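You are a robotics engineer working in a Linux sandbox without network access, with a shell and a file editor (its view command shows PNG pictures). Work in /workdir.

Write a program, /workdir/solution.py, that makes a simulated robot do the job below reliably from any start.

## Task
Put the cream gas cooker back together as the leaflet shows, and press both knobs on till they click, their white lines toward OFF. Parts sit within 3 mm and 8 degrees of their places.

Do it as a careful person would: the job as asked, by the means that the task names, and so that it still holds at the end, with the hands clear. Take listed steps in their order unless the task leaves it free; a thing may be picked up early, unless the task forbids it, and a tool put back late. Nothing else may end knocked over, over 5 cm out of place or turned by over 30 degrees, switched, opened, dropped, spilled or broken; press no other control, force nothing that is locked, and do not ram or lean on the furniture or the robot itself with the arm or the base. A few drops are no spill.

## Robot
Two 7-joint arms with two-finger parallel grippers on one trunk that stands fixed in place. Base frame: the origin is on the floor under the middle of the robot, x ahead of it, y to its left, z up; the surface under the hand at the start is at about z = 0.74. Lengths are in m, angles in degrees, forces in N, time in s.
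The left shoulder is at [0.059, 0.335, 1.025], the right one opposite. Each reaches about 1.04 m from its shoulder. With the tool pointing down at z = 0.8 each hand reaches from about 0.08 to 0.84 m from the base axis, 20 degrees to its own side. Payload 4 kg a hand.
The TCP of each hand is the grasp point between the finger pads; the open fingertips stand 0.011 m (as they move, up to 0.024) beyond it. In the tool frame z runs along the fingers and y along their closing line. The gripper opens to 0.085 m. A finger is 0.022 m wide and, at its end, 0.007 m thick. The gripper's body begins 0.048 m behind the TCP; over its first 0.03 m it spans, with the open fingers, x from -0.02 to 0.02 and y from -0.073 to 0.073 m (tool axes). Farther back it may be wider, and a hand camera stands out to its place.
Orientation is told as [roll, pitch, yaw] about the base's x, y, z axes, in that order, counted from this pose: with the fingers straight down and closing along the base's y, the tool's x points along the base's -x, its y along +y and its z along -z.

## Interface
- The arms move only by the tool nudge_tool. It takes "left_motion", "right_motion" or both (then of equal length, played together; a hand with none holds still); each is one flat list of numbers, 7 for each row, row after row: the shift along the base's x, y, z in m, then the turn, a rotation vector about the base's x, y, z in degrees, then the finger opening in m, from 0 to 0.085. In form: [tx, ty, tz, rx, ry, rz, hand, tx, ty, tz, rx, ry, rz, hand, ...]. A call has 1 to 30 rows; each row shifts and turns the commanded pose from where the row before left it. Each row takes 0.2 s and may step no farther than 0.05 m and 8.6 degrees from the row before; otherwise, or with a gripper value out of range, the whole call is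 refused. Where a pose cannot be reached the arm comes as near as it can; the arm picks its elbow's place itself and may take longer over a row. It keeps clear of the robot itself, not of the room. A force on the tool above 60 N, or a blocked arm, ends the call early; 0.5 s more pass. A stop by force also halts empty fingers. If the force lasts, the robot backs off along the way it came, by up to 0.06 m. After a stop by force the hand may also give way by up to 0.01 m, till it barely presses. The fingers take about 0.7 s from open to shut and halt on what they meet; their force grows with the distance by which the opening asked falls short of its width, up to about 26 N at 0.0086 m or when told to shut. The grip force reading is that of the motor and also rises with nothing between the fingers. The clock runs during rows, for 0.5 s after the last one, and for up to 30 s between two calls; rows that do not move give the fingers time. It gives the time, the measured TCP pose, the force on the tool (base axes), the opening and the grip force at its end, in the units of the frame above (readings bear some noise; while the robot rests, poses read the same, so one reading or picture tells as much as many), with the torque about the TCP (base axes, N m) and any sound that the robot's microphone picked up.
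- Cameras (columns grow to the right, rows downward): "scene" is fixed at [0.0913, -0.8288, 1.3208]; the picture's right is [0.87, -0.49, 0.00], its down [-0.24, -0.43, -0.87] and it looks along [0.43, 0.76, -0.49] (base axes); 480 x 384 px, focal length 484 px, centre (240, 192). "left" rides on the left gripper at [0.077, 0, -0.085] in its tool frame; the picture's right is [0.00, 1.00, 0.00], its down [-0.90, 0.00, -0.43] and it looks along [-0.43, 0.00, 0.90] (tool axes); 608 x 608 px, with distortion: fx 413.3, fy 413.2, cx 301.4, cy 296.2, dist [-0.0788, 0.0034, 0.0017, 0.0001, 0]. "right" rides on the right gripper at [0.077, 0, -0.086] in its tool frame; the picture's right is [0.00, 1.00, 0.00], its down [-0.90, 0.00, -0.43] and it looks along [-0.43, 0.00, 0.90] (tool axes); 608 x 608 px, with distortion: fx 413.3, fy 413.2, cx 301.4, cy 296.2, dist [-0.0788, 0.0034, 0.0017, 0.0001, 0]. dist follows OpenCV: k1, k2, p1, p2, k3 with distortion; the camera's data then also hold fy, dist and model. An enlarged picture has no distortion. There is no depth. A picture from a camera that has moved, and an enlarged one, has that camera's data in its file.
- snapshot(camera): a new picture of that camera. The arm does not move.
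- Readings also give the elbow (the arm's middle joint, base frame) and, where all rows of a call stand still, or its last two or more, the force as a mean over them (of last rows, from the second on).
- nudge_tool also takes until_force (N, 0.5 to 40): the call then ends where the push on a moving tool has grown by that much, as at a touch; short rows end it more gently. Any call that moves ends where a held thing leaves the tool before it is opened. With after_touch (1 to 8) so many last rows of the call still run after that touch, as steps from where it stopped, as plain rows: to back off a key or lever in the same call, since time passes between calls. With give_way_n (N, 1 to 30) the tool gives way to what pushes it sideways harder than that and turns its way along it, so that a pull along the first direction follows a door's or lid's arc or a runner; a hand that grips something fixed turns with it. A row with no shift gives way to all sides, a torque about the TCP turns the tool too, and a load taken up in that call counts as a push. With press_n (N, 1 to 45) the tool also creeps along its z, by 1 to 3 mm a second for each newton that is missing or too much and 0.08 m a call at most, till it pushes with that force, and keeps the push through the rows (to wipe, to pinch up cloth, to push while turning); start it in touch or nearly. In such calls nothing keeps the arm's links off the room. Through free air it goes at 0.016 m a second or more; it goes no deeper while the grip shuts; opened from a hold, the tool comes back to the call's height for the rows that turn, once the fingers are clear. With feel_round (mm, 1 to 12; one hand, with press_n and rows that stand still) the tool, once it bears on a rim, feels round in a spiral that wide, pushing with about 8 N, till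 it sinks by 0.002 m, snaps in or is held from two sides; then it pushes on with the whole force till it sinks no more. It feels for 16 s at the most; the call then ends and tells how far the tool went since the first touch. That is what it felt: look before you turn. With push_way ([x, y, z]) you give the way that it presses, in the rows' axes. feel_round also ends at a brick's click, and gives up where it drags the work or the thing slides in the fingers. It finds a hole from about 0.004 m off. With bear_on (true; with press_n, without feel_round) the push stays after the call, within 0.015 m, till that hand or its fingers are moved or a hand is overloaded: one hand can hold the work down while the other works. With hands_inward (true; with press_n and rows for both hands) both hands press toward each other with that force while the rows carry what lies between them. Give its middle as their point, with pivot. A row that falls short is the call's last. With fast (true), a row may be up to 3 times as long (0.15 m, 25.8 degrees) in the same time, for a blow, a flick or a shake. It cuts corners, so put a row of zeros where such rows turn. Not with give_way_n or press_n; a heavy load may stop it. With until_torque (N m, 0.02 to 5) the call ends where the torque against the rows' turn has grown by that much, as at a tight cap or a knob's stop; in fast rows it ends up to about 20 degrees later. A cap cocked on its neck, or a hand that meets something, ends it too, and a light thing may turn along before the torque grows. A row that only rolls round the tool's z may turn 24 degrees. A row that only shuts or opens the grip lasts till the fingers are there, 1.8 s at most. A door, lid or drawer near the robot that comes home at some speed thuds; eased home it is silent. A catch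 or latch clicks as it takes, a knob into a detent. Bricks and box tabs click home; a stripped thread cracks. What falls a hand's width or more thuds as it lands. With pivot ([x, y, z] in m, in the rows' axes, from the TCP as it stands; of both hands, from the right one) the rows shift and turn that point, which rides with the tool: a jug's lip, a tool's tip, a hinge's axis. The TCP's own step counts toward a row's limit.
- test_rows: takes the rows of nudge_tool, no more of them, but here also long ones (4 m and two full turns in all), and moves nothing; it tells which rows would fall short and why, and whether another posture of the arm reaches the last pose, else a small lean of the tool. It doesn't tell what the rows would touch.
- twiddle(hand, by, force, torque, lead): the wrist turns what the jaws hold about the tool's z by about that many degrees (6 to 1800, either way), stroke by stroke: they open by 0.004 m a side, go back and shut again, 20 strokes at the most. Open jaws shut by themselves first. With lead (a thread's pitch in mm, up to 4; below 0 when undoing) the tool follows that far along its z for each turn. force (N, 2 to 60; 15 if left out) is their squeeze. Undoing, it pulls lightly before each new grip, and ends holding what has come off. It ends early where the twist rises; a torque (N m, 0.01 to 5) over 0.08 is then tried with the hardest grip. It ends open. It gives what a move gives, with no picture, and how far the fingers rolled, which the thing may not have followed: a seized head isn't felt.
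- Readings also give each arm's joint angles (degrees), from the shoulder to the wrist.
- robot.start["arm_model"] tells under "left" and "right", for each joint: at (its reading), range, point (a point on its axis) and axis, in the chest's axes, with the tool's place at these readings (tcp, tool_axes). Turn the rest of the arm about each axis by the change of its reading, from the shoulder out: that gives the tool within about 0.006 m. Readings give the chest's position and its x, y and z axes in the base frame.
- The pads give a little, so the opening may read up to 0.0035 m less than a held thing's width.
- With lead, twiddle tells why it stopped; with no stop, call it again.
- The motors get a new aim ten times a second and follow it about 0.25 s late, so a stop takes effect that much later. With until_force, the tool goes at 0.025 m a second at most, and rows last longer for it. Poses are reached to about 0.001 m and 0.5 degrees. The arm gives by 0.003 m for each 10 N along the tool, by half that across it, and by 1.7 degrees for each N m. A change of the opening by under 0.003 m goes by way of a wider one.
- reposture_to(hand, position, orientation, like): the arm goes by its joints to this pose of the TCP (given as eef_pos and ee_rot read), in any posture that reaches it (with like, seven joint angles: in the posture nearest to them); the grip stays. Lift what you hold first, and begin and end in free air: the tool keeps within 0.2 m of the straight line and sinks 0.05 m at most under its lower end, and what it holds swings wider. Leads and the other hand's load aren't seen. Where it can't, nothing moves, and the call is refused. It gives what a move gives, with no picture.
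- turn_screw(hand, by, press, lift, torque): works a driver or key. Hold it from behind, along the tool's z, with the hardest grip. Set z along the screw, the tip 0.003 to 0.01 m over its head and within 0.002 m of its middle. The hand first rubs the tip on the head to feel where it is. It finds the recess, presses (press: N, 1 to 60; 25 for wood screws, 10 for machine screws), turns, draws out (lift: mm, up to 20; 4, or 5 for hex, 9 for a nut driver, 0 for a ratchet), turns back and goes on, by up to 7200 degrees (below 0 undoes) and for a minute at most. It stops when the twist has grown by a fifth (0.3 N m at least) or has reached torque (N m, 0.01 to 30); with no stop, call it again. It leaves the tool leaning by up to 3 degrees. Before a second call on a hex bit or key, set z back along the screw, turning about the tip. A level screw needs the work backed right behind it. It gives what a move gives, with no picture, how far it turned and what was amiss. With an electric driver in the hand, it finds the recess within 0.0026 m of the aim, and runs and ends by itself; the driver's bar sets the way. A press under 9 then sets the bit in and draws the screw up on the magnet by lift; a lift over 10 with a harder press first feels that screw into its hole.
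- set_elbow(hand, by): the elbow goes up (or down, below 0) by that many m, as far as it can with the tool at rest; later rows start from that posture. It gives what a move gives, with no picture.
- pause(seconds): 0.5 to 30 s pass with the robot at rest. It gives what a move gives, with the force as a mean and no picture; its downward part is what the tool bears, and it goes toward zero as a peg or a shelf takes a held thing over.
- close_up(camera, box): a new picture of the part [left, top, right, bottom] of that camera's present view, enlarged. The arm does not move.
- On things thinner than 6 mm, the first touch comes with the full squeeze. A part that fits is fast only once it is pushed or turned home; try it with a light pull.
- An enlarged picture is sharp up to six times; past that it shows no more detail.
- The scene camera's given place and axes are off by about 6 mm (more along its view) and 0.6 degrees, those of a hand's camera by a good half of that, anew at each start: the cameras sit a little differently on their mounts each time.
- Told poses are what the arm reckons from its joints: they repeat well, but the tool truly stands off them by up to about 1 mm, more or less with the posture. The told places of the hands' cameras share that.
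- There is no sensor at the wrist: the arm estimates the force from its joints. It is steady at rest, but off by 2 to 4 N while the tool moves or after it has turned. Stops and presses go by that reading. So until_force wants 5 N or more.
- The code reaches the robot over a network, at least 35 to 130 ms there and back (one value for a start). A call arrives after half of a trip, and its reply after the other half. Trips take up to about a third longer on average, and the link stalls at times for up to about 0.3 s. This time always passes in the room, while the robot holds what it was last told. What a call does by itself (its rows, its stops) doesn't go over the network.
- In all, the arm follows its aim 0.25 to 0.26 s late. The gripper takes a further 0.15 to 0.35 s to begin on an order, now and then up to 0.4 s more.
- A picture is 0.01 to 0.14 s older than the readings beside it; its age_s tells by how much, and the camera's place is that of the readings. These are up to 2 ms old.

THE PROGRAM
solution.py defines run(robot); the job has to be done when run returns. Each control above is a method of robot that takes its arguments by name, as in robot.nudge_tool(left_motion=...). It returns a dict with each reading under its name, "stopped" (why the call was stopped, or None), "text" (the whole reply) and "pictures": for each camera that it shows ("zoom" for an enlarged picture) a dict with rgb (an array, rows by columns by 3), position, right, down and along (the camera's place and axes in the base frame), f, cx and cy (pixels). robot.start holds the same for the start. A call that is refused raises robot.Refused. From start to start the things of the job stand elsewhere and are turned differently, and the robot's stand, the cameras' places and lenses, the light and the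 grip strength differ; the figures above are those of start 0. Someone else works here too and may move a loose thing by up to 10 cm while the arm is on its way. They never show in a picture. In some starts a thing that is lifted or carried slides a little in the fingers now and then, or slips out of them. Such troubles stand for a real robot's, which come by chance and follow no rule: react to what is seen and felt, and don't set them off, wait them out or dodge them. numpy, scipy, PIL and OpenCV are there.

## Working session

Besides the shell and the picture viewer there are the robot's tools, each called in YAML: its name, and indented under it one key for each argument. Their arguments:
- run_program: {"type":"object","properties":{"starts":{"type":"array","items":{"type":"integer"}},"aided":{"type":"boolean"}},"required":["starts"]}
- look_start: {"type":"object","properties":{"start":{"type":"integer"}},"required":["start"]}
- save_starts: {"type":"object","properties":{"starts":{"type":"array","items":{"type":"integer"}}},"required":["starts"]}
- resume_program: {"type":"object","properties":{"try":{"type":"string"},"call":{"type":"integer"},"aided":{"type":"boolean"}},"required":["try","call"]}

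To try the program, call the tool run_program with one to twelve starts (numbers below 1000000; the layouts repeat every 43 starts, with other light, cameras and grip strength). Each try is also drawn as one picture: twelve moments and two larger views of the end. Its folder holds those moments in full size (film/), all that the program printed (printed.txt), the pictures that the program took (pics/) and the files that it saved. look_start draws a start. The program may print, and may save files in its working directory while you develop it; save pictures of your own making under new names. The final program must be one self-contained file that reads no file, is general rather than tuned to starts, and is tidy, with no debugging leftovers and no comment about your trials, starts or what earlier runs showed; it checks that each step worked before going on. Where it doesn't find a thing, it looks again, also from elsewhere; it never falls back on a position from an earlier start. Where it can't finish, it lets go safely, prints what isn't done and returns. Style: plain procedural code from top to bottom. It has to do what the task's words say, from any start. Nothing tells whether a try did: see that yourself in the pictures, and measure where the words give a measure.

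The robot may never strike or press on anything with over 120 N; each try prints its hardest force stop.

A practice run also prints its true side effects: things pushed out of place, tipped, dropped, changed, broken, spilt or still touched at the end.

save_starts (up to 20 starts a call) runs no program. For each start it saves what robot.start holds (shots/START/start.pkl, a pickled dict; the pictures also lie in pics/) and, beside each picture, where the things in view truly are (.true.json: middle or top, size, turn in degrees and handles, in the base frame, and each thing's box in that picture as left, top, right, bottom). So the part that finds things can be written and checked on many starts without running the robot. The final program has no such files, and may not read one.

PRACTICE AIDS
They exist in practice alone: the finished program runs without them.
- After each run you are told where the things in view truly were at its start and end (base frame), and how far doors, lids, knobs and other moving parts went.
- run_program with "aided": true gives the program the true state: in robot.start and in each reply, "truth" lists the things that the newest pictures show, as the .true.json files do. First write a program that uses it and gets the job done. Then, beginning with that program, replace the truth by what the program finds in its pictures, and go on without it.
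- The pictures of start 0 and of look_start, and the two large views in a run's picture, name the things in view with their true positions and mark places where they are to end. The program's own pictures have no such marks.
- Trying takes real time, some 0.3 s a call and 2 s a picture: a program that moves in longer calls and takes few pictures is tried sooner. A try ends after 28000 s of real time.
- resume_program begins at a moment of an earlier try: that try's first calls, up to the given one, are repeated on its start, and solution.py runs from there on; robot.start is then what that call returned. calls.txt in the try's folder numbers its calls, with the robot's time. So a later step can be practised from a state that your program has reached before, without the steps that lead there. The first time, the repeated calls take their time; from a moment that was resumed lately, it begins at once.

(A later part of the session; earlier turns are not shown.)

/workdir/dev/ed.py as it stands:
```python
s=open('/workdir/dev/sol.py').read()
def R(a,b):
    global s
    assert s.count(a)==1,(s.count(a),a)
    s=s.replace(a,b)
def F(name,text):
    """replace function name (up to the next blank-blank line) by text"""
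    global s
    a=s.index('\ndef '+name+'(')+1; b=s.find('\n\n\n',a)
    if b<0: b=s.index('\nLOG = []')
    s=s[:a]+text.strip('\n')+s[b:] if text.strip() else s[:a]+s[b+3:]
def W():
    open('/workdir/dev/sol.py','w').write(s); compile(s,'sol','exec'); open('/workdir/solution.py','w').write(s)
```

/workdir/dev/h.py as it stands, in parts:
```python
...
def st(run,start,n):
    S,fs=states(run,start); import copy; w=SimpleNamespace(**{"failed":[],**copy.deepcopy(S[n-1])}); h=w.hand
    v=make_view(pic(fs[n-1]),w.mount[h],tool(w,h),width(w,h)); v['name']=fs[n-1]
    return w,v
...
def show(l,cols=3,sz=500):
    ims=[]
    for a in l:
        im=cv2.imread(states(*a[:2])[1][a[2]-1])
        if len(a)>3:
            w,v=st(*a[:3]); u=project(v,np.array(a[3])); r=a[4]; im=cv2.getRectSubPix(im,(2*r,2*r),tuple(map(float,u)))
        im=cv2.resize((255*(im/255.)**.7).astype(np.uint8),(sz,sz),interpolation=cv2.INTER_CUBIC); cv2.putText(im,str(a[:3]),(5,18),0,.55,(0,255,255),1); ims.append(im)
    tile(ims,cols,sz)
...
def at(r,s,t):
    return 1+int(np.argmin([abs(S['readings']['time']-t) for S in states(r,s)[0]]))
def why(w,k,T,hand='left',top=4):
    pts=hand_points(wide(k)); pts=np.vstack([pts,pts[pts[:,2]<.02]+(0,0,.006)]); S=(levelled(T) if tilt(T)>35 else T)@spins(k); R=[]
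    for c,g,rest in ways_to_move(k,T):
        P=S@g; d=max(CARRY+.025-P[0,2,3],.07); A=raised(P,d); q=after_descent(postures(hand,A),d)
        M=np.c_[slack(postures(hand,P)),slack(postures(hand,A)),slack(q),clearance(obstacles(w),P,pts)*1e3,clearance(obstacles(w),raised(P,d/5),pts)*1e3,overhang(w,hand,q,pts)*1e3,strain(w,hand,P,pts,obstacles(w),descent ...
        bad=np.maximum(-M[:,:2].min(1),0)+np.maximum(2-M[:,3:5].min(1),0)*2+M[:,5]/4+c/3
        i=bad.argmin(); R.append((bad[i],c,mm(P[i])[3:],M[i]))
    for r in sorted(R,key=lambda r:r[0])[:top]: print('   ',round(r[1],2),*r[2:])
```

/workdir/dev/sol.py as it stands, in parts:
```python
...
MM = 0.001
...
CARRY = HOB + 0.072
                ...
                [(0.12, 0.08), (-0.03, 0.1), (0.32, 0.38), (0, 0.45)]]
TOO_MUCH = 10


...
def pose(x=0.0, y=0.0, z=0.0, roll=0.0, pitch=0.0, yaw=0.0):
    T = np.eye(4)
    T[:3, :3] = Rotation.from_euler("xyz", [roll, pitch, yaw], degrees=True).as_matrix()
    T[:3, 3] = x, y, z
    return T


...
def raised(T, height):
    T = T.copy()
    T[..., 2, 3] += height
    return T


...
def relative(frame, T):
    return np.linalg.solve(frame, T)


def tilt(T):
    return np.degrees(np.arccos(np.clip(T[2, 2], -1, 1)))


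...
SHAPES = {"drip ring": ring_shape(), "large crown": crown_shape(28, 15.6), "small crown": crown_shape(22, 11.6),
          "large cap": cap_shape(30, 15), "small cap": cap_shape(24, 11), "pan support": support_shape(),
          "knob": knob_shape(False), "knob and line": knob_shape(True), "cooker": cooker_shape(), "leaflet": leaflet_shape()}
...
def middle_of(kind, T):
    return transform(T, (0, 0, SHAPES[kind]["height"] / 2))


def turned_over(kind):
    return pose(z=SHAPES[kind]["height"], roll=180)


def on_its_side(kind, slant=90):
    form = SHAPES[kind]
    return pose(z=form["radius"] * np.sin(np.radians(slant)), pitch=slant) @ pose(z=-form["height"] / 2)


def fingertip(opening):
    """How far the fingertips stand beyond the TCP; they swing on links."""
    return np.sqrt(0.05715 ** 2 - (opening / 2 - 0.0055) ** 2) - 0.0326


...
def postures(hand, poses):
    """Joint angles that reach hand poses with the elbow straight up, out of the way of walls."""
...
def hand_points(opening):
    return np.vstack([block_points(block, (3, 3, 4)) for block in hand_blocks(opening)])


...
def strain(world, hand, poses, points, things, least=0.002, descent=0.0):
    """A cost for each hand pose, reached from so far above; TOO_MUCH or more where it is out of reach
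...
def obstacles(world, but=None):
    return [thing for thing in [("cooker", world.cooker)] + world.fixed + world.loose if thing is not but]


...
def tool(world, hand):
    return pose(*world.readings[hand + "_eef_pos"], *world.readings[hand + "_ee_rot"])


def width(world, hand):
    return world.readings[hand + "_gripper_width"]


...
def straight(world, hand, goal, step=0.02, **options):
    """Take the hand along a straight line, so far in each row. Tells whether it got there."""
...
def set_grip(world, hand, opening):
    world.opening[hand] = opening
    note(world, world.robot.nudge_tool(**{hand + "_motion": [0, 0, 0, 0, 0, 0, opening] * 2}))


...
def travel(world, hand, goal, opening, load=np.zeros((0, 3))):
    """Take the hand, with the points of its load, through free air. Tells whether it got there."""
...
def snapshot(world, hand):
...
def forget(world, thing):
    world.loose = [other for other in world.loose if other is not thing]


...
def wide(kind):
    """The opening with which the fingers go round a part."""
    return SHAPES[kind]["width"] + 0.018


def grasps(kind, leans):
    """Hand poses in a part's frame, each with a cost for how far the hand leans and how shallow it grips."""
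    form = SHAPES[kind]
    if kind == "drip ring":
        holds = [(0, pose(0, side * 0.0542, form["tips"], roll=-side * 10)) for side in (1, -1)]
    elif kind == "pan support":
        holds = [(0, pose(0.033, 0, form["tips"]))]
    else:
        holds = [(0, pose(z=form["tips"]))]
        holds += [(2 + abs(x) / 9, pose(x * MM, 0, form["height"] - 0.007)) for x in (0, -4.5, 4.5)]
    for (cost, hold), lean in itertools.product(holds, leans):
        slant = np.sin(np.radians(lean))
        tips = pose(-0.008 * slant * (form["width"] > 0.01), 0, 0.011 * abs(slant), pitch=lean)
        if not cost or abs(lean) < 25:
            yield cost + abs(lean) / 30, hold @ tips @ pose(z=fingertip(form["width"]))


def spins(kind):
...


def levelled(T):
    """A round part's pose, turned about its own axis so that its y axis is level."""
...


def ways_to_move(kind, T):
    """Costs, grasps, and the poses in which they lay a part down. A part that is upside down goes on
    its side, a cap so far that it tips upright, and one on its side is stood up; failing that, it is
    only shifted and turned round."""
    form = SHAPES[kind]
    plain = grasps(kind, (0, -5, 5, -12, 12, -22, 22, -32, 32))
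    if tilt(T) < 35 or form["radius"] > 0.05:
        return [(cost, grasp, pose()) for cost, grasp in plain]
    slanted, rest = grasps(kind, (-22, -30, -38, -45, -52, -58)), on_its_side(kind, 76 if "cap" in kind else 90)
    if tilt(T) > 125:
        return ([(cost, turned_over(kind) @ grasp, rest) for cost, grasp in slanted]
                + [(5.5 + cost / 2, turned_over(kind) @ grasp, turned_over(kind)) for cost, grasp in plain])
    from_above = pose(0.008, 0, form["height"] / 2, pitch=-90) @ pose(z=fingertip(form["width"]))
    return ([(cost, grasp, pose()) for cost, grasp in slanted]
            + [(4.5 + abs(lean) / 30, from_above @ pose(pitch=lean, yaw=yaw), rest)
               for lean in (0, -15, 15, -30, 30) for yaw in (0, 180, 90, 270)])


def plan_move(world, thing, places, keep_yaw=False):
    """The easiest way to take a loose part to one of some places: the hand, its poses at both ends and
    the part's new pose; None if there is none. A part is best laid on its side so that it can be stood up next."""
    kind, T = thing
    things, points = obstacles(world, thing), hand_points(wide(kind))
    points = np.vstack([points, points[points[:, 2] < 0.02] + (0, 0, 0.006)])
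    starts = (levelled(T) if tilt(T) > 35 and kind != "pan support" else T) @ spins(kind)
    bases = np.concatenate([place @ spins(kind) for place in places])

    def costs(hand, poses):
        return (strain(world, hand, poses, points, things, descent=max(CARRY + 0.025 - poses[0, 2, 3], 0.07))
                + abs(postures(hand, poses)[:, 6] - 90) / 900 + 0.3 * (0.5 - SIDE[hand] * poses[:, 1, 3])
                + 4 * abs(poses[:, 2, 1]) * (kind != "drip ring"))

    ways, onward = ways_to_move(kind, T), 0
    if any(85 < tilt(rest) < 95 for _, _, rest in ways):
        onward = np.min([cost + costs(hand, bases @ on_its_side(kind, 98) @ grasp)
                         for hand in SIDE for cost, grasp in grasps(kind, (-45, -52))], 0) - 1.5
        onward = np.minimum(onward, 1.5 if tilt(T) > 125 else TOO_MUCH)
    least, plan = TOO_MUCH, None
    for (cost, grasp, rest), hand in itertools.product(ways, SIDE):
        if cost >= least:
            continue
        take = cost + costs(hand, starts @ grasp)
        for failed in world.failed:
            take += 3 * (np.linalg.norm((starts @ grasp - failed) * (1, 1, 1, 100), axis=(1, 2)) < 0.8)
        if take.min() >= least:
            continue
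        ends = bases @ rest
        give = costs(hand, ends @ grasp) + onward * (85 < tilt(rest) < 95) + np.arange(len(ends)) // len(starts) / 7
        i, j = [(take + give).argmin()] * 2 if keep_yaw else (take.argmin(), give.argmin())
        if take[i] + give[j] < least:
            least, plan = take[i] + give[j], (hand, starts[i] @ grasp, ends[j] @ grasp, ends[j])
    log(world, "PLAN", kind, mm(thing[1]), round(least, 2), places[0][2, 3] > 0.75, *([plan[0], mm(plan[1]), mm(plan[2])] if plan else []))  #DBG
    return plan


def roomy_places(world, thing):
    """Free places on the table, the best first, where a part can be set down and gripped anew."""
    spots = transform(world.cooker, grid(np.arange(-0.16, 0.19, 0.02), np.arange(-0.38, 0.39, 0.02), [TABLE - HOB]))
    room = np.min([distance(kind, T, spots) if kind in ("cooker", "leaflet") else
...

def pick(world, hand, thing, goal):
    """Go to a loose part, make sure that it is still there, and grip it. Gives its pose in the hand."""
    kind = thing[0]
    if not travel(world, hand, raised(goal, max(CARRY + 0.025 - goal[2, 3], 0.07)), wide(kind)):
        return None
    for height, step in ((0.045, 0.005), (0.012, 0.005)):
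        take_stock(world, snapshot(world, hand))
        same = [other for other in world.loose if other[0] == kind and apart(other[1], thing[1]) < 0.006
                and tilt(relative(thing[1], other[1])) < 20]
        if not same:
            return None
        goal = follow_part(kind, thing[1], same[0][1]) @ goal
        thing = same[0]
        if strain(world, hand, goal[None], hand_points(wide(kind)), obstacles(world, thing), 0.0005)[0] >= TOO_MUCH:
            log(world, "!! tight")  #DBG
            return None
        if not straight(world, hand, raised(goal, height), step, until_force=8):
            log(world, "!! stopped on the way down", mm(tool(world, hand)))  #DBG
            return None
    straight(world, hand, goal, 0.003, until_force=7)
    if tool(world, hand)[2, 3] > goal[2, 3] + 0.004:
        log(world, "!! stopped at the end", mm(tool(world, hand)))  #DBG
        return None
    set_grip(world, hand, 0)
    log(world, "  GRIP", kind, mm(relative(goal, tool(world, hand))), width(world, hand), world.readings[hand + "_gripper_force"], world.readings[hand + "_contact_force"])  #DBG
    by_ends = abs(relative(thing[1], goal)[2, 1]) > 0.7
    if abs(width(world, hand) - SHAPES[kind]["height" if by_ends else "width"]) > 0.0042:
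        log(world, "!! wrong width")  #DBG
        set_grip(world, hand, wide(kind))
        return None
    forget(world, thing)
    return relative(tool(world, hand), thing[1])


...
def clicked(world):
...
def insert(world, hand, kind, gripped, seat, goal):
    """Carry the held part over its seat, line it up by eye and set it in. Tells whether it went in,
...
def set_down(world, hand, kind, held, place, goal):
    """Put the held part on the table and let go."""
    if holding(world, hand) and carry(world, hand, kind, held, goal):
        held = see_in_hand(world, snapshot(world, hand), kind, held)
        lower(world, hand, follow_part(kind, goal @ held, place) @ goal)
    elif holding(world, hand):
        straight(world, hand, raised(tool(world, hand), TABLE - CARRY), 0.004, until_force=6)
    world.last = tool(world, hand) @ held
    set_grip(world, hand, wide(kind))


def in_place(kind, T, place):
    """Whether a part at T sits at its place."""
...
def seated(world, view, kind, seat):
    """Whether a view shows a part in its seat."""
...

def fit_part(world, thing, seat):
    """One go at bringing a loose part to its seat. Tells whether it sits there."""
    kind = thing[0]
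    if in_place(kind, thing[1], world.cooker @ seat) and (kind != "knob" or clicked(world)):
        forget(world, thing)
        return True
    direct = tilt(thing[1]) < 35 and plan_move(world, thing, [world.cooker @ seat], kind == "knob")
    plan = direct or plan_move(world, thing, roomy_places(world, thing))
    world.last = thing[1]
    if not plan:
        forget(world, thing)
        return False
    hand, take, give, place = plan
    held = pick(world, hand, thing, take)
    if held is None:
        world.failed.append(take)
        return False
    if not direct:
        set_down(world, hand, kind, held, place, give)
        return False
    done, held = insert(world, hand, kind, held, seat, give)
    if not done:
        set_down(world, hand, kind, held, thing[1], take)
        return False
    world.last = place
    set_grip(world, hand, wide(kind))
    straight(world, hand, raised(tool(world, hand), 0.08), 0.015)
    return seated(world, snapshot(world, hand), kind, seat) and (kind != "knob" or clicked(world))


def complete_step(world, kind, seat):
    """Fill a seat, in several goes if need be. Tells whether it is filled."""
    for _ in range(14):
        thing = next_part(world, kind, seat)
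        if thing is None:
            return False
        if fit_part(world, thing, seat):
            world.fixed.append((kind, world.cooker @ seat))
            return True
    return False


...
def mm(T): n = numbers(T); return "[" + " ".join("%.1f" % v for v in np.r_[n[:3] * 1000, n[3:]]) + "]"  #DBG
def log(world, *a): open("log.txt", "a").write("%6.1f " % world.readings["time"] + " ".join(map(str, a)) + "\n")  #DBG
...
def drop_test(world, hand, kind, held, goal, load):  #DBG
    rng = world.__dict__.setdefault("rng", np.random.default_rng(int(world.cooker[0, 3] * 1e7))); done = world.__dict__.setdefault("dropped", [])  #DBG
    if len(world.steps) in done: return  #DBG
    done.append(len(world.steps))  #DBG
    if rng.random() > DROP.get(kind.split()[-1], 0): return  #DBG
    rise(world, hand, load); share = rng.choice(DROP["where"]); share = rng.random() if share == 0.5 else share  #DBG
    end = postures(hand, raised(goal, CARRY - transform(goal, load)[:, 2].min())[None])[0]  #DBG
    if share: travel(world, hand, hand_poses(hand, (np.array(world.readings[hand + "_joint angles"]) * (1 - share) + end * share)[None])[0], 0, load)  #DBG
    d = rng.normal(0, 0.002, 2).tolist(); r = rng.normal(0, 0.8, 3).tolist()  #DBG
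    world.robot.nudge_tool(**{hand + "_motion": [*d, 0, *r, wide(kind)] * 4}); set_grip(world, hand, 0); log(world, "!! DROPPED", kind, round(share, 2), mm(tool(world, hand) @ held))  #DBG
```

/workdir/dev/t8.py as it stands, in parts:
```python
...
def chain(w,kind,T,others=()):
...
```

run_program:
  starts: [34,35,36,37,38,39]
  aided: true

```text
start 34: the program ran to its end; ended at 574 s after 286 calls; force stops 0; side effects: none; picture: runs/021_start34/film.png
truly, at the start (base frame, m): steel drip ring middle [0.392, 0.28, 0.749], turned -66.0 degrees; large brass burner crown middle [0.347, -0.39, 0.75], turned 95.0 degrees; large black burner cap middle [0.673, 0.43, 0.748], turned -19.0 degrees; iron pan support middle [0.631, 0.248, 0.765], turned -98.0 degrees; steel drip ring middle [0.392, -0.261, 0.749], turned 169.0 degrees; small brass burner crown middle [0.43, 0.417, 0.75], turned -49.0 degrees; small black burner cap middle [0.48, -0.413, 0.748], turned -178.0 degrees; iron pan support middle [0.568, -0.268, 0.765], turned -85.0 degrees; green cooker knob middle [0.589, 0.424, 0.751], turned 92.0 degrees; green cooker knob middle [0.715, -0.279, 0.751], turned 13.0 degrees; cooker leaflet middle [0.841, -0.028, 0.873], turned -94.0 degrees
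truly, at the end (base frame, m): steel drip ring middle [0.54, 0.082, 0.804], turned -92.0 degrees; large brass burner crown middle [0.54, 0.083, 0.811], turned -129.0 degrees; large black burner cap middle [0.539, 0.082, 0.822], turned -52.0 degrees; iron pan support middle [0.54, 0.083, 0.82], turned -90.0 degrees; steel drip ring middle [0.54, -0.084, 0.804], turned -167.0 degrees; small brass burner crown middle [0.54, -0.083, 0.811], turned -98.0 degrees; small black burner cap middle [0.54, -0.083, 0.822], turned -141.0 degrees; iron pan support middle [0.54, -0.083, 0.82], turned -90.0 degrees; green cooker knob middle [0.427, 0.083, 0.809], turned -90.0 degrees; green cooker knob middle [0.427, -0.083, 0.809], turned -90.0 degrees

start 35: the program ran to its end; ended at 1374 s after 480 calls; force stops 0; side effects: none; picture: runs/021_start35/film.png
truly, at the start (base frame, m): steel drip ring middle [0.482, 0.315, 0.749], turned -92.0 degrees; large brass burner crown middle [0.476, -0.445, 0.75], turned 17.0 degrees; large black burner cap middle [0.61, 0.394, 0.748], turned 160.0 degrees; iron pan support middle [0.722, 0.246, 0.765], turned -109.0 degrees; steel drip ring middle [0.511, -0.242, 0.749], turned 114.0 degrees; small brass burner crown middle [0.444, -0.005, 0.75], turned -93.0 degrees; small black burner cap middle [0.612, -0.422, 0.748], turned 109.0 degrees; iron pan support middle [0.742, -0.29, 0.765], turned -88.0 degrees; green cooker knob middle [0.74, 0.371, 0.751], turned -9.0 degrees; green cooker knob middle [0.517, -0.357, 0.751], turned -29.0 degrees
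truly, at the end (base frame, m): steel drip ring middle [0.633, -0.09, 0.809], turned -2.0 degrees; large brass burner crown middle [0.476, -0.445, 0.75], turned 17.0 degrees; large black burner cap middle [0.61, 0.394, 0.748], turned 160.0 degrees; iron pan support middle [0.722, 0.246, 0.765], turned -109.0 degrees; steel drip ring middle [0.641, 0.083, 0.804], turned 165.0 degrees; small brass burner crown middle [0.566, -0.066, 0.817], turned 169.0 degrees; small black burner cap middle [0.612, -0.422, 0.748], turned 109.0 degrees; iron pan support middle [0.742, -0.29, 0.765], turned -88.0 degrees; green cooker knob middle [0.74, 0.371, 0.751], turned -9.0 degrees; green cooker knob middle [0.517, -0.357, 0.751], turned -29.0 degrees
Not done: right small crown, left large crown, right small cap, left large cap, left pan support, right pan support, right knob, left knob

start 36: the program ran to its end; ended at 708 s after 334 calls; force stops 0; side effects: none; picture: runs/021_start36/film.png
truly, at the start (base frame, m): steel drip ring middle [0.389, 0.265, 0.749], turned 180.0 degrees; large brass burner crown middle [0.356, -0.026, 0.75], turned 170.0 degrees; large black burner cap middle [0.53, 0.414, 0.748], turned 152.0 degrees; iron pan support middle [0.63, 0.251, 0.765], turned 151.0 degrees; steel drip ring middle [0.401, -0.388, 0.749], turned 143.0 degrees; small brass burner crown middle [0.378, 0.389, 0.75], turned 175.0 degrees; small black burner cap middle [0.531, -0.435, 0.748], turned -8.0 degrees; iron pan support middle [0.602, -0.257, 0.765], turned -80.0 degrees; green cooker knob middle [0.719, 0.413, 0.751], turned -51.0 degrees; green cooker knob middle [0.694, -0.405, 0.751], turned 7.0 degrees
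truly, at the end (base frame, m): steel drip ring middle [0.54, 0.084, 0.804], turned 156.0 degrees; large brass burner crown middle [0.54, 0.082, 0.811], turned -127.0 degrees; large black burner cap middle [0.541, 0.082, 0.822], turned 111.0 degrees; iron pan support middle [0.54, 0.082, 0.82], turned 180.0 degrees; steel drip ring middle [0.54, -0.083, 0.804], turned -172.0 degrees; small brass burner crown middle [0.539, -0.083, 0.811], turned 175.0 degrees; small black burner cap middle [0.539, -0.082, 0.822], turned 26.0 degrees; iron pan support middle [0.54, -0.082, 0.82], turned -90.0 degrees; green cooker knob middle [0.427, 0.083, 0.809], turned -88.0 degrees; green cooker knob middle [0.427, -0.083, 0.809], turned -91.0 degrees

start 37: the program ran to its end; ended at 532 s after 195 calls; force stops 0; side effects: none; picture: runs/021_start37/film.png
truly, at the start (base frame, m): steel drip ring middle [0.45, 0.308, 0.749], turned -55.0 degrees; large brass burner crown middle [0.416, -0.425, 0.75], turned -37.0 degrees; large black burner cap middle [0.515, 0.45, 0.748], turned 60.0 degrees; iron pan support middle [0.668, 0.338, 0.765], turned 88.0 degrees; steel drip ring middle [0.448, -0.2, 0.749], turned -84.0 degrees; small brass burner crown middle [0.411, 0.48, 0.75], turned 129.0 degrees; small black burner cap middle [0.521, -0.349, 0.748], turned -28.0 degrees; iron pan support middle [0.639, -0.209, 0.765], turned -104.0 degrees; green cooker knob middle [0.708, 0.476, 0.751], turned 61.0 degrees; green cooker knob middle [0.691, -0.394, 0.751], turned -69.0 degrees
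truly, at the end (base frame, m): steel drip ring middle [0.537, 0.267, 0.775], turned -96.0 degrees; large brass burner crown middle [0.416, -0.425, 0.75], turned -37.0 degrees; large black burner cap middle [0.515, 0.45, 0.748], turned 60.0 degrees; iron pan support middle [0.668, 0.338, 0.765], turned 88.0 degrees; steel drip ring middle [0.59, -0.034, 0.804], turned -128.0 degrees; small brass burner crown middle [0.411, 0.48, 0.75], turned 129.0 degrees; small black burner cap middle [0.521, -0.349, 0.748], turned -28.0 degrees; iron pan support middle [0.639, -0.209, 0.765], turned -104.0 degrees; green cooker knob middle [0.708, 0.476, 0.751], turned 61.0 degrees; green cooker knob middle [0.691, -0.394, 0.751], turned -69.0 degrees
Not done: left drip ring, right small crown, left large crown, right small cap, left large cap, left pan support, right pan support, right knob, left knob

start 38: the program ran to its end; ended at 515 s after 265 calls; force stops 0; side effects: none; picture: runs/021_start38/film.png
truly, at the start (base frame, m): steel drip ring middle [0.451, 0.293, 0.749], turned 55.0 degrees; large brass burner crown middle [0.385, -0.36, 0.75], turned -169.0 degrees; large black burner cap middle [0.802, 0.416, 0.748], turned 134.0 degrees; iron pan support middle [0.623, 0.309, 0.765], turned -86.0 degrees; steel drip ring middle [0.469, -0.182, 0.749], turned -114.0 degrees; small brass burner crown middle [0.39, 0.439, 0.75], turned 37.0 degrees; small black burner cap middle [0.681, -0.35, 0.748], turned -11.0 degrees; iron pan support middle [0.68, -0.209, 0.765], turned -81.0 degrees; green cooker knob middle [0.606, 0.472, 0.751], turned -34.0 degrees; green cooker knob middle [0.484, -0.323, 0.751], turned -118.0 degrees
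truly, at the end (base frame, m): steel drip ring middle [0.59, 0.133, 0.804], turned 55.0 degrees; large brass burner crown middle [0.59, 0.133, 0.811], turned -171.0 degrees; large black burner cap middle [0.59, 0.133, 0.822], turned 63.0 degrees; iron pan support middle [0.59, 0.133, 0.82], turned -90.0 degrees; steel drip ring middle [0.59, -0.033, 0.804], turned -108.0 degrees; small brass burner crown middle [0.59, -0.033, 0.811], turned -16.0 degrees; small black burner cap middle [0.589, -0.033, 0.822], turned 20.0 degrees; iron pan support middle [0.59, -0.033, 0.82], turned -90.0 degrees; green cooker knob middle [0.477, 0.133, 0.809], turned -89.0 degrees; green cooker knob middle [0.477, -0.033, 0.809], turned -90.0 degrees

start 39: the program ran to its end; ended at 975 s after 422 calls; force stops 0; side effects: none; picture: runs/021_start39/film.png
truly, at the start (base frame, m): steel drip ring middle [0.427, 0.286, 0.749], turned -81.0 degrees; large brass burner crown middle [0.818, -0.451, 0.75], turned 177.0 degrees; large black burner cap middle [0.764, 0.452, 0.748], turned 152.0 degrees; iron pan support middle [0.592, 0.265, 0.765], turned -90.0 degrees; steel drip ring middle [0.456, -0.304, 0.749], turned -109.0 degrees; small brass burner crown middle [0.706, 0.201, 0.75], turned 104.0 degrees; small black burner cap middle [0.647, -0.397, 0.748], turned -124.0 degrees; iron pan support middle [0.651, -0.267, 0.765], turned -93.0 degrees; green cooker knob middle [0.668, 0.412, 0.751], turned -20.0 degrees; cooker leaflet middle [0.884, 0.117, 0.873], turned -91.0 degrees
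truly, at the end (base frame, m): steel drip ring middle [0.59, 0.083, 0.804], turned -100.0 degrees; large brass burner crown middle [0.589, 0.083, 0.811], turned -117.0 degrees; large black burner cap middle [0.588, 0.083, 0.822], turned 104.0 degrees; iron pan support middle [0.59, 0.083, 0.82], turned -90.0 degrees; steel drip ring middle [0.59, -0.083, 0.804], turned -83.0 degrees; small brass burner crown middle [0.59, -0.084, 0.811], turned -36.0 degrees; small black burner cap middle [0.59, -0.084, 0.822], turned -95.0 degrees; iron pan support middle [0.59, -0.083, 0.82], turned -90.0 degrees; green cooker knob middle [0.668, 0.412, 0.751], turned -20.0 degrees; green cooker knob middle [0.573, -0.048, 0.818], turned -46.0 degrees
Not done: right knob, left knob
```

```bash
cd /workdir/dev; python3 -c "
from ed import *
W()"; python3 sm.py 21 21 | uniq | sed 's/; the commanded pose is now the measured one//' | cut -c1-150 > o1.txt; for s in 35 37; do awk -v s=021_start$s '/^==/{p=($2==s)} p' o1.txt | head -28; done;  awk -v s=021_start39 '/^==/{p=($2==s)} p' o1.txt | head -40
```

```text
== 021_start35 plans 5 pics 177 search 138 Not done: right small crown, left large crown, right small cap, left large cap, left pan support, right pan
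  86.2 !! DROPPED drip ring 0.41 [571.3 -172.3 861.2 3.6 -5.9 -29.2]
 101.9 !! stray drip ring [569.8 -206.5 766.5 24.7 -1.8 -1.4] 25 0.39 -7.2
 114.7 !! stray drip ring [568.7 -208.5 764.4 25.5 -2.2 -0.3] 26 0.5 -7.1
 121.4 !! stray drip ring [569.1 -208.8 764.7 25.4 1.0 -1.1] 25 0.47 -6.5
 272.9 !! stray drip ring [569.5 -206.9 766.8 24.0 -0.8 -1.4] 24 0.41 -7.1
 281.0 !! stray drip ring [569.3 -207.3 765.0 24.0 0 -3.9] 24 0.4 -7.8
 331.4 !! stray drip ring [568.6 -208.1 763.5 23.5 -2.0 3.2] 24 0.54 -8.8
 338.1 !! stray drip ring [569.0 -209.0 764.2 25.3 -0.1 2.9] 25 0.44 -7.0
 436.2 !! stray drip ring [639.7 -81.6 794.9 -0.1 0.3 5.5] 0 0.87 -0.5
 443.6 !! stray drip ring [639.6 -81.3 795.2 0.1 0.3 5.2] 0 0.89 -0.5
 470.5 !! DROPPED drip ring 0.43 [650.2 -87.8 877.6 -1.6 -9.9 2.1]
 484.2 !! stray drip ring [569.5 -206.6 768.2 24.1 1.2 -5.6] 24 0.42 -5.8
 538.0 !! stray drip ring [568.7 -208.2 763.4 23.5 0.2 -0.4] 24 0.55 -8.9
 544.9 !! stray drip ring [569.0 -208.7 765.1 25.4 1.9 -1.9] 25 0.48 -6.4
 807.3 !! stray drip ring [568.5 -207.6 764.6 23.8 -0.1 1.3] 24 0.5 -8.3
 814.2 !! stray drip ring [569.5 -209.2 767.6 29.4 -1.5 0.8] 29 0.53 -1.7
 865.0 !! stray drip ring [569.1 -206.9 766.9 25.5 3.9 0.5] 26 0.54 -6.3
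 871.9 !! stray drip ring [569.8 -209.7 769.5 32.8 -3.3 5.5] 33 0.63 -0.7
 931.8 !! DROPPED small crown 0.68 [606.8 -37.2 869.6 4.1 -0.5 -55.6]
 945.8 !! stray small crown [560.7 -64.2 823.0 160.6 -10.8 17.6] 158 0.39 -0.5
1275.9 !! stray small crown [325.6 -435.9 771.3 173.3 88.1 -138.6] 92 0.19 8.6
1303.1 !! stray small crown [339.7 255.0 755.5 93.7 88.4 26.9] 90 0.45 -6.5
== 021_start37 plans 2 pics 71 search 54 Not done: left drip ring, right small crown, left large crown, right small cap, left large cap, left pan supp
 124.2 !! DROPPED drip ring 0.59 [558.8 212.0 871.0 -2.7 -0.6 -11.7]
 134.6 !! stray drip ring [538.7 267.0 765.8 -14.6 -9.0 -4.8] 17 0.42 -6.8
 142.6 !! stray drip ring [535.5 259.7 766.0 -23.1 -3.6 -7.0] 23 0.45 -7.1
 162.7 !! stray drip ring [535.1 262.4 762.5 -24.1 -2.1 -0.1] 24 0.47 -8.3
 263.0 !! stray drip ring [538.9 267.8 765.4 -13.0 -10.2 -12.2] 16 0.38 -6.0
 389.8 !! stray drip ring [535.8 260.8 767.4 -24.4 -2.5 2.2] 24 0.45 -6.1
== 021_start39 plans 29 pics 131 search 40 Not done: right knob, left knob;
 119.8   | stopped (right hand): the held thing left the tool [517.0 -297.0 895.9 -9.8 -0.1 -85.0]
 119.8   at right [645.0 -102.7 895.7 -10 0 -109.9] J [ 3 35 -1 86  1 67 90] FAILED [517.0 -297.0 895.9 -9.8 -0.1 -85.0]
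 124.7   NEW drip ring [507.8 -272.6 740 0 0 0]
 190.2 !! DROPPED drip ring 1.0 [590.1 95.6 869.3 -2.0 1.1 -13.8]
 201.2 !! stray drip ring [589.8 83.0 795.7 0 0.1 -1.4] 0 0.9 1.5
 208.4 !! stray drip ring [590 83.0 795.3 -0.7 -0.1 -0.3] 1 0.86 1.4
 238.1 !! DROPPED small crown 0.31 [697.1 109.3 867.8 -2.4 -2.1 9.1]
 249.2   NEW small crown [772.3 108.6 740 0 0 2.2]
 264.4   GONE small crown [772.3 108.6 740 0 0 2.2]
 284.2   NEW small crown [772.2 108.8 740 0 0 0.7]
 292.9   GONE small crown [772.2 108.8 740 0 0 0.7]
 312.6 !! stray small crown [776.9 110.7 749.8 14.1 -22.0 -4.8] 26 0.58 0.2
 321.0 !! stray small crown [780.1 107.3 751.4 4.5 -34.6 -5.4] 35 0.91 -1.1
 383.3 !! DROPPED large crown 1.0 [584.3 96.5 867.1 0.9 -1.9 50.3]
 401.2 !! stray large crown [537.2 295.3 756.4 9.7 6.2 178.5] 12 0.16 -3.0
 410.2 !! stray large crown [589.8 82.8 800.8 0.8 0.2 14.3] 1 0.96 0.5
 417.3 !! stray large crown [590.1 82.9 800.4 1.0 -0.5 19.5] 1 0.91 0.6
 477.1   HELD large cap [6.0 -0.6 0.1 0.3 6.1 -0.2] 0.5 0.68
 483.8   DOWN [0.3 0.6 7.1 0.1 0.1 -0.2] [0.5, -1.6, -0.6] True []
 486.0   HELD large cap [1.1 -0.2 0.5 0.4 16.3 -0.1] 0.81 0.72
 488.1   HELD large cap [0.4 0 0.5 0.1 16.4 0] 0.76 0.72
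 494.9   DOWN [-1.3 -1.3 4.8 -0.2 -0.2 0.3] [0.1, -0.6, -0.2] True []
 496.9   HELD large cap [2.3 -0.5 0.2 0 9.2 0] 1.0 0.67
 498.8   HELD large cap [2.4 -0.4 -0.1 0 9.1 0] 0.88 0.67
 528.7 !! DROPPED pan support 0.85 [608.5 99.4 869.1 -3.3 1.0 -2.9]
 538.7 !! stray pan support [609.2 148.9 777.5 -30.5 1.6 -3.4] 31 0.9 -0.1
 546.0 !! stray pan support [609.4 148.9 777.4 -30.4 1.6 -3.4] 30 0.91 -0.2
 601.3 !! DROPPED pan support 0.06 [652.5 -247.4 868.6 0.5 -7.3 -3.5]
 607.9   NEW pan support [645.4 -246.9 740 0 0 -1.8]
 623.4   | heard: thud
 628.3   NEW pan support [650 -251.8 740 0 0 -1.0]
 655.6 PLAN knob [702.2 57.3 740 0 0 -80.6] 5.86 True left [702.2 57.3 778.6 0 0 9.4] [477.1 -82.9 836.6 0 0 90.1]
 684.3 !! DROPPED knob 0.58 [579.9 -35.3 871.1 2.3 -5.6 -36.6]
 699.5 !! stray knob [583.0 -43.8 819.6 170.8 77.1 16.0] 103 0.86 -0.9
 706.6 !! stray knob [583.0 -43.8 819.7 176.0 77.6 21.0] 102 0.88 -1.0
 706.6 PLAN knob [583.0 -43.8 819.7 176.0 77.6 21.0] 10 False
 717.9 !! stray knob [582.9 -44.0 819.4 180 78.1 25.0] 102 0.82 -0.9
 725.2 !! stray knob [582.9 -43.9 819.6 -155.3 76.7 49.8] 102 0.84 -0.9
 725.2 PLAN knob [582.9 -43.9 819.6 -155.3 76.7 49.8] 10 False
```

```bash
cd /workdir/dev; cat > t10.py <<'E'
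from h import *
show([(21,35,at(21,35,101.9),(.57,-.2,.78),130),(21,35,at(21,35,121.4),(.57,-.2,.78),160),(21,37,at(21,37,134.6),(.537,.267,.78),130),(21,35,at(21,35,945.8),(.6,-.07,.81),130),(21,39,at(21,39,699.5),(.58,-.05,.81),160),(21,39,at(21,39,321),(.78,.107,.76),130)],3,330)
E
python3 t10.py; awk '$1>870 && $1<915' ../runs/021_start35/log.txt | grep -v " at \| pic" | cut -c1-170
```

```text
 871.9 !! stray drip ring [569.8 -209.7 769.5 32.8 -3.3 5.5] 33 0.63 -0.7
 871.9 PLAN drip ring [569.8 -209.7 769.5 32.8 -3.3 5.5] 2.04 True right [513.1 -213.8 801.1 1.2 31.8 -106.1] [594.8 46.1 823.5 10.0 -0.0 -50.0]
 882.6     loc small crown [442.9 -4.1 740.0 0.0 0.0 -15.3] 0.92 1.0 True
 882.6     loc drip ring [568.8 -210.4 769.5 32.8 -3.3 6.3] 0.8 0.74 True
 886.4     loc small crown [443.0 -4.3 740.0 0.0 0.0 -18.5] 0.88 0.94 True
 886.4     loc drip ring [568.9 -210.7 769.5 32.8 -3.3 6.2] 0.82 0.77 True
 892.6   GRIP drip ring [-0.5 0.7 0.1 -0.1 -0.2 -0.2] 0.0065 29.6 [-0.3, -0.1, 0.9]
 897.6   HELD drip ring [-1.2 -0.6 -1.6 0.6 0.4 -0.4] 0.71 0.65
 897.6   HOB [-0.6 -0.2 -0.1 0.0 -0.1 -0.1] 0.91 0.23
 904.6   DOWN [0.2 0.2 0.2 0.3 -0.2 -0.0] [-2.4, -0.6, 2.4] False []
 907.8   HOB [-0.7 -0.1 -0.1 -0.0 -0.2 -0.1] 0.84 0.5
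 907.8   SEATED? drip ring [0.7 0.1 0.1 -0.0 -0.0 -3.0] 0.77 0.79
 907.8 PLAN small crown [443.0 -4.3 740.0 0.0 0.0 -18.5] 0.55 True right [443.0 -4.3 766.1 0.0 0.0 -18.5] [639.7 -82.3 827.1 0.0 -0.0 -70.0]
 912.5     loc small crown [442.8 -4.6 740.0 0.0 0.0 -19.4] 0.93 1.0 True
```

View /workdir/dev/t.png

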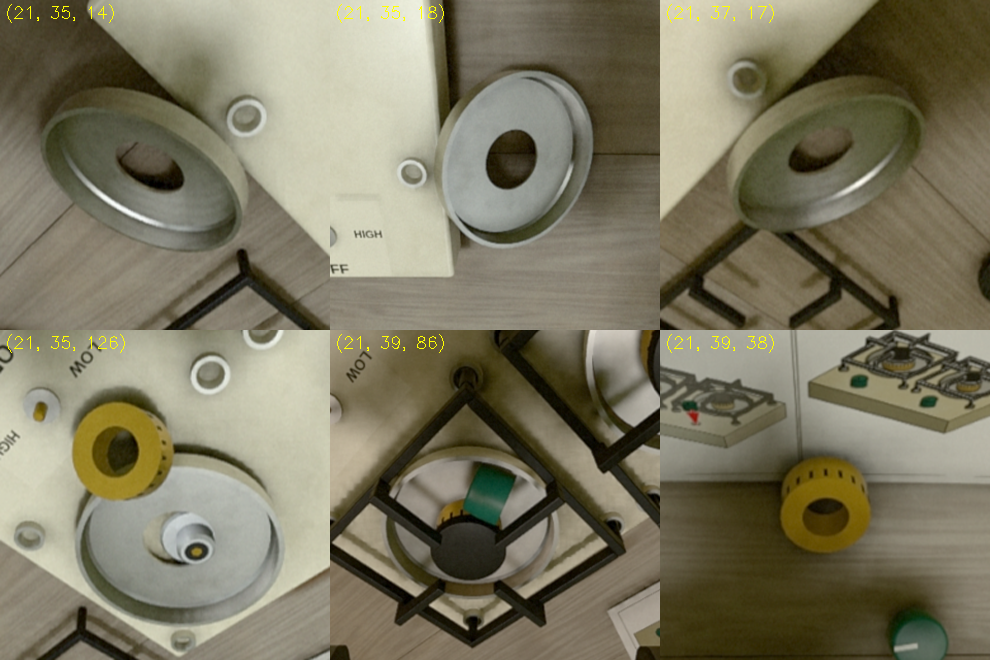

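```bash
cd /workdir/dev; cat > t10.py <<'E'
from t8 import *
w,v=st(21,39,at(21,39,706.6)); T=pose(.583,-.0438,.8197,176,77.6,21)
print(mm(relative(w.cooker@pose(0,-.083),pose(*middle_of('knob',T)))))
w.fixed=[f for f in w.fixed if not(f[0]=='pan support' and f[1][1,3]<0)]
why(w,'knob',T,'right',5)
chain(w,'knob',T,list(w.loose))
E
python3 t10.py
```

```text
[-16.8  34.4  22.3   0.   -0.   -0.1]
    4.5 [ 14.2  29.2 -57.9] [34.1  41.39 35.13  0.43  7.93  0.   12.81]
    4.5 [-14.2 -29.2 122.1] [41.14 46.55 40.27  0.43  7.93  0.   12.81]
    5.0 [ 13.6 -24.4 -70.6] [41.96 44.46 41.3   0.29  4.73  0.   12.87]
    5.0 [-13.6  24.4 109.4] [36.01 42.26 36.94  0.29  4.73  0.   12.87]
    5.5 [ 12.6   9.8 -62.7] [27.64 37.12 27.27  0.3   5.56  0.   12.87]
PLAN knob [583.0 -43.8 819.7 176.0 77.6 21.0] 10 False
FAIL 0 knob [583.  -43.8 819.7 176.   77.6  21. ]
```

```bash
cd /workdir/dev; cp sol.py sol_v4.py; cat > e.py <<'E'
from ed import *
F('wide','''
def span_of(kind, grasp):
    """How wide a part is between the fingers."""
    return SHAPES[kind]["height" if abs(grasp[2, 1]) > 0.7 else "width"]
''')
R('''    from_above = pose(0.008, 0, form["height"] / 2, pitch=-90) @ pose(z=fingertip(form["width"]))
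    return ([(cost, grasp, pose()) for cost, grasp in slanted]
            + [(4.5 + abs(lean) / 30, from_above @ pose(pitch=lean, yaw=yaw), rest)
               for lean in (0, -15, 15, -30, 30) for yaw in (0, 180, 90, 270)])
''','''    ways = [(cost, grasp, pose()) for cost, grasp in slanted]
    for (depth, yaw), lean in itertools.product([(8, 0), (8, 180), (2, 90), (2, 270)], (0, -15, 15, -30, 30)):
        from_above = pose(depth * MM, 0, form["height"] / 2, pitch=-90) @ pose(z=fingertip(form["width"]))
        ways.append((4.5 + abs(lean) / 30, from_above @ pose(pitch=lean, yaw=yaw), rest))
    return ways
''')
F('plan_move','''
def plan_move(world, thing, places, keep_yaw=False):
    """The easiest way to take a loose part to one of some places: the hand, its opening, its poses at both
    ends and the part's new pose; None if there is none. A part is best laid on its side so that it can
    be stood up next."""
    kind, T = thing
    starts = (levelled(T) if tilt(T) > 35 and kind != "pan support" else T) @ spins(kind)
    bases = np.concatenate([place @ spins(kind) for place in places])

    def costs(hand, poses, opening):
        points = hand_points(opening)
        points = np.vstack([points, points[points[:, 2] < 0.02] + (0, 0, 0.006)])
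        return (strain(world, hand, poses, points, obstacles(world, thing), descent=approach(poses[0]))
                + abs(postures(hand, poses)[:, 6] - 90) / 900 + 0.3 * (0.5 - SIDE[hand] * poses[:, 1, 3])
                + 4 * abs(poses[:, 2, 1]) * (kind != "drip ring"))

    ways, onward = ways_to_move(kind, T), 0
    if any(85 < tilt(rest) < 95 for _, _, rest in ways):
        onward = np.min([cost + costs(hand, bases @ on_its_side(kind, 98) @ grasp, span_of(kind, grasp) + PLAY)
                         for hand in SIDE for cost, grasp in grasps(kind, (-45, -52))], 0) - 1.5
        onward = np.minimum(onward, 2 if tilt(T) > 125 else TOO_MUCH)
    least, plan = TOO_MUCH, None
    for play, (cost, grasp, rest), hand in itertools.product((PLAY, PLAY / 2), ways, SIDE):
        cost, opening = cost + (play < PLAY), span_of(kind, grasp) + play
        if cost >= least:
            continue
        take = cost + costs(hand, starts @ grasp, opening)
        for failed in world.failed:
            take += 3 * (np.linalg.norm((starts @ grasp - failed) * (1, 1, 1, 100), axis=(1, 2)) < 0.8)
        if take.min() >= least:
            continue
        ends = bases @ rest
        give = costs(hand, ends @ grasp, opening) + onward * (85 < tilt(rest) < 95) + np.arange(len(ends)) // len(starts) / 7
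        i, j = [(take + give).argmin()] * 2 if keep_yaw else (take.argmin(), give.argmin())
        if take[i] + give[j] < least:
            least = take[i] + give[j]
            plan = SimpleNamespace(hand=hand, opening=opening, take=starts[i] @ grasp, give=ends[j] @ grasp, place=ends[j])
    log(world, "PLAN", kind, mm(thing[1]), round(least, 2), places[0][2, 3] > 0.75, *([plan.hand, round(plan.opening * 1000), mm(plan.take), mm(plan.give)] if plan else []))  #DBG
    return plan
''')
R('TOO_MUCH = 10\n','PLAY = 0.018\nTOO_MUCH = 10\n')
R('''def grasps(kind, leans):''','''def approach(goal):
    """From how far above the hand comes down to a pose."""
    return max(CARRY + 0.025 - goal[2, 3], 0.07)


def grasps(kind, leans):''')
R('''def pick(world, hand, thing, goal):
    """Go to a loose part, make sure that it is still there, and grip it. Gives its pose in the hand."""
    kind = thing[0]
    if not travel(world, hand, raised(goal, max(CARRY + 0.025 - goal[2, 3], 0.07)), wide(kind)):
''','''def pick(world, thing, plan):
    """Go to a loose part, make sure that it is still there, and grip it. Gives its pose in the hand."""
    kind, hand, goal = thing[0], plan.hand, plan.take
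    if not travel(world, hand, raised(goal, approach(goal)), plan.opening):
''')
R('hand_points(wide(kind)), obstacles(world, thing), 0.0005','hand_points(plan.opening), obstacles(world, thing), 0.0005')
R('''    by_ends = abs(relative(thing[1], goal)[2, 1]) > 0.7
    if abs(width(world, hand) - SHAPES[kind]["height" if by_ends else "width"]) > 0.0042:
        log(world, "!! wrong width")  #DBG
        set_grip(world, hand, wide(kind))
''','''    if abs(width(world, hand) - span_of(kind, relative(thing[1], goal))) > 0.0042:
        log(world, "!! wrong width")  #DBG
        set_grip(world, hand, plan.opening)
''')
R('    for height, step in ((0.045, 0.005), (0.012, 0.005)):\n','    for height in (0.045, 0.012):\n')
R('raised(goal, height), step, until_force=8','raised(goal, height), 0.005, until_force=8')
R('''    """Put the held part on the table and let go."""''','''    """Lower the held part onto a place."""''')
R('''    world.last = tool(world, hand) @ held
    set_grip(world, hand, wide(kind))
''','''    world.last = tool(world, hand) @ held
''')
F('fit_part','''
def move_part(world, thing, seat=None):
    """One go at bringing a loose part to its seat. With no seat, or no way to it, the part is set down
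    on the table. Tells whether it is seated."""
    kind, world.last = thing
    direct = seat is not None and tilt(thing[1]) < 35 and plan_move(world, thing, [world.cooker @ seat], kind == "knob")
    plan = direct or plan_move(world, thing, roomy_places(world, thing))
    if not plan:
        forget(world, thing)
        return False
    hand, held = plan.hand, pick(world, thing, plan)
    if held is None:
        world.failed.append(plan.take)
        return False
    done, held = insert(world, hand, kind, held, seat, plan.give) if direct else (False, held)
    if not done:
        set_down(world, hand, kind, held, *((thing[1], plan.take) if direct else (plan.place, plan.give)))
    set_grip(world, hand, plan.opening)
    if not done:
        return False
    world.last = plan.place
    straight(world, hand, raised(tool(world, hand), 0.08), 0.015)
    return seated(world, snapshot(world, hand), kind, seat) and (kind != "knob" or clicked(world))
''')
R('''        if fit_part(world, thing, seat):
''','''        if in_place(kind, thing[1], world.cooker @ seat) and (kind != "knob" or clicked(world)) or move_part(world, thing, seat):
            forget(world, thing)
''')
R('*r, wide(kind)] * 4','*r, width(world, hand) + PLAY] * 4')
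W()
E
python3 e.py; sed -i 's/T=p\[3\]/T=p.place/' t8.py; sed -i 's/pts=hand_points(wide(k))/pts=hand_points(SHAPES[k]["width"]+PLAY)/' h.py; cat > t10.py <<'E'
from t8 import *
w,v=st(21,39,at(21,39,706.6)); T=pose(.583,-.0438,.8197,176,77.6,21); L=list(w.loose)
chain(w,'knob',T,L)
c=w.cooker
tests=[c@pose(-.028,-.083+.028,.002),c@pose(-.028,-.083+.028,.002)@turned_over('knob'),c@pose(0,.083,0,yaw=135)@pose(.046,0,.012,pitch=-28),c@pose(0,.083,0,yaw=135)@pose(.046,0,.012,yaw=90)@on_its_side('knob'),c@pose(0,-.083,0,yaw=135)@pose(.038,0,.002)@on_its_side('knob'),c@pose(0,.083,0,yaw=135)@pose(.042,0,.003)@on_its_side('knob')]
for X in tests: w.loose=[('knob',X)]; plan_move(w,w.loose[0],roomy_places(w,w.loose[0]))
w.fixed=[f for f in w.fixed if not(f[0]=='pan support')]
chain(w,'knob',T,L)
for X in tests: w.loose=[('knob',X)]; plan_move(w,w.loose[0],roomy_places(w,w.loose[0]))
E
python3 t10.py
```

```text
PLAN knob [583.0 -43.8 819.7 176.0 77.6 21.0] 10 False
FAIL 0 knob [583.  -43.8 819.7 176.   77.6  21. ]
PLAN knob [562.0 -54.8 797.0 0.0 -0.0 0.1] 10 False
PLAN knob [562.0 -54.8 819.0 180.0 -0.0 0.1] 10 False
PLAN knob [557.4 115.7 807.0 0.0 -28.0 135.1] 10 False
PLAN knob [565.1 123.5 823.0 0.0 90.0 -134.9] 7.67 False left 31 [552.1 120.9 843.3 -0.0 20.0 135.1] [569.7 360.2 777.6 0.0 -0.0 160.0]
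PLAN knob [571.0 -63.7 813.0 0.0 90.0 135.1] 10 False
PLAN knob [568.0 105.1 814.0 0.0 90.0 135.1] 10 False
PLAN knob [583.0 -43.8 819.7 176.0 77.6 21.0] 7.99 False right 40 [574.2 -59.8 835.6 14.2 29.2 -57.9] [570.3 -359.8 777.6 0.0 -0.0 -160.0]
PLAN knob [574.1 -370.1 756.0 0.0 90.0 110.0] 1.5 False right 50 [563.9 -342.0 763.8 0.0 60.0 110.0] [567.7 -372.5 769.9 0.0 -30.0 -70.0]
PLAN knob [570.3 -379.8 740.0 0.0 -0.0 -70.0] 0.25 True right 50 [570.3 -379.8 767.6 0.0 -0.0 -110.0] [477.1 -82.9 825.6 0.0 -0.0 -39.9]
OK 2 4
PLAN knob [562.0 -54.8 797.0 0.0 -0.0 0.1] 3.88 False right 50 [565.8 -59.3 838.0 0.0 22.0 -49.9] [567.3 -284.8 781.0 0.0 22.0 -120.0]
PLAN knob [562.0 -54.8 819.0 180.0 -0.0 0.1] 8.01 False right 50 [565.8 -59.3 838.0 -0.0 22.0 -49.9] [567.3 -284.8 781.0 -0.0 22.0 -120.0]
PLAN knob [557.4 115.7 807.0 0.0 -28.0 135.1] 2.37 False left 50 [565.1 108.0 834.4 0.0 -16.0 135.1] [568.6 283.3 769.3 0.0 12.0 110.0]
PLAN knob [565.1 123.5 823.0 0.0 90.0 -134.9] 5.49 False left 40 [557.4 115.7 844.6 0.0 -0.0 135.1] [569.7 360.2 777.6 0.0 -0.0 160.0]
PLAN knob [571.0 -63.7 813.0 0.0 90.0 135.1] 9.2 False right 41 [563.2 -55.9 828.6 0.0 -30.0 -44.9] [570.3 -359.8 771.6 0.0 -30.0 -90.0]
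PLAN knob [568.0 105.1 814.0 0.0 90.0 135.1] 10 False
```

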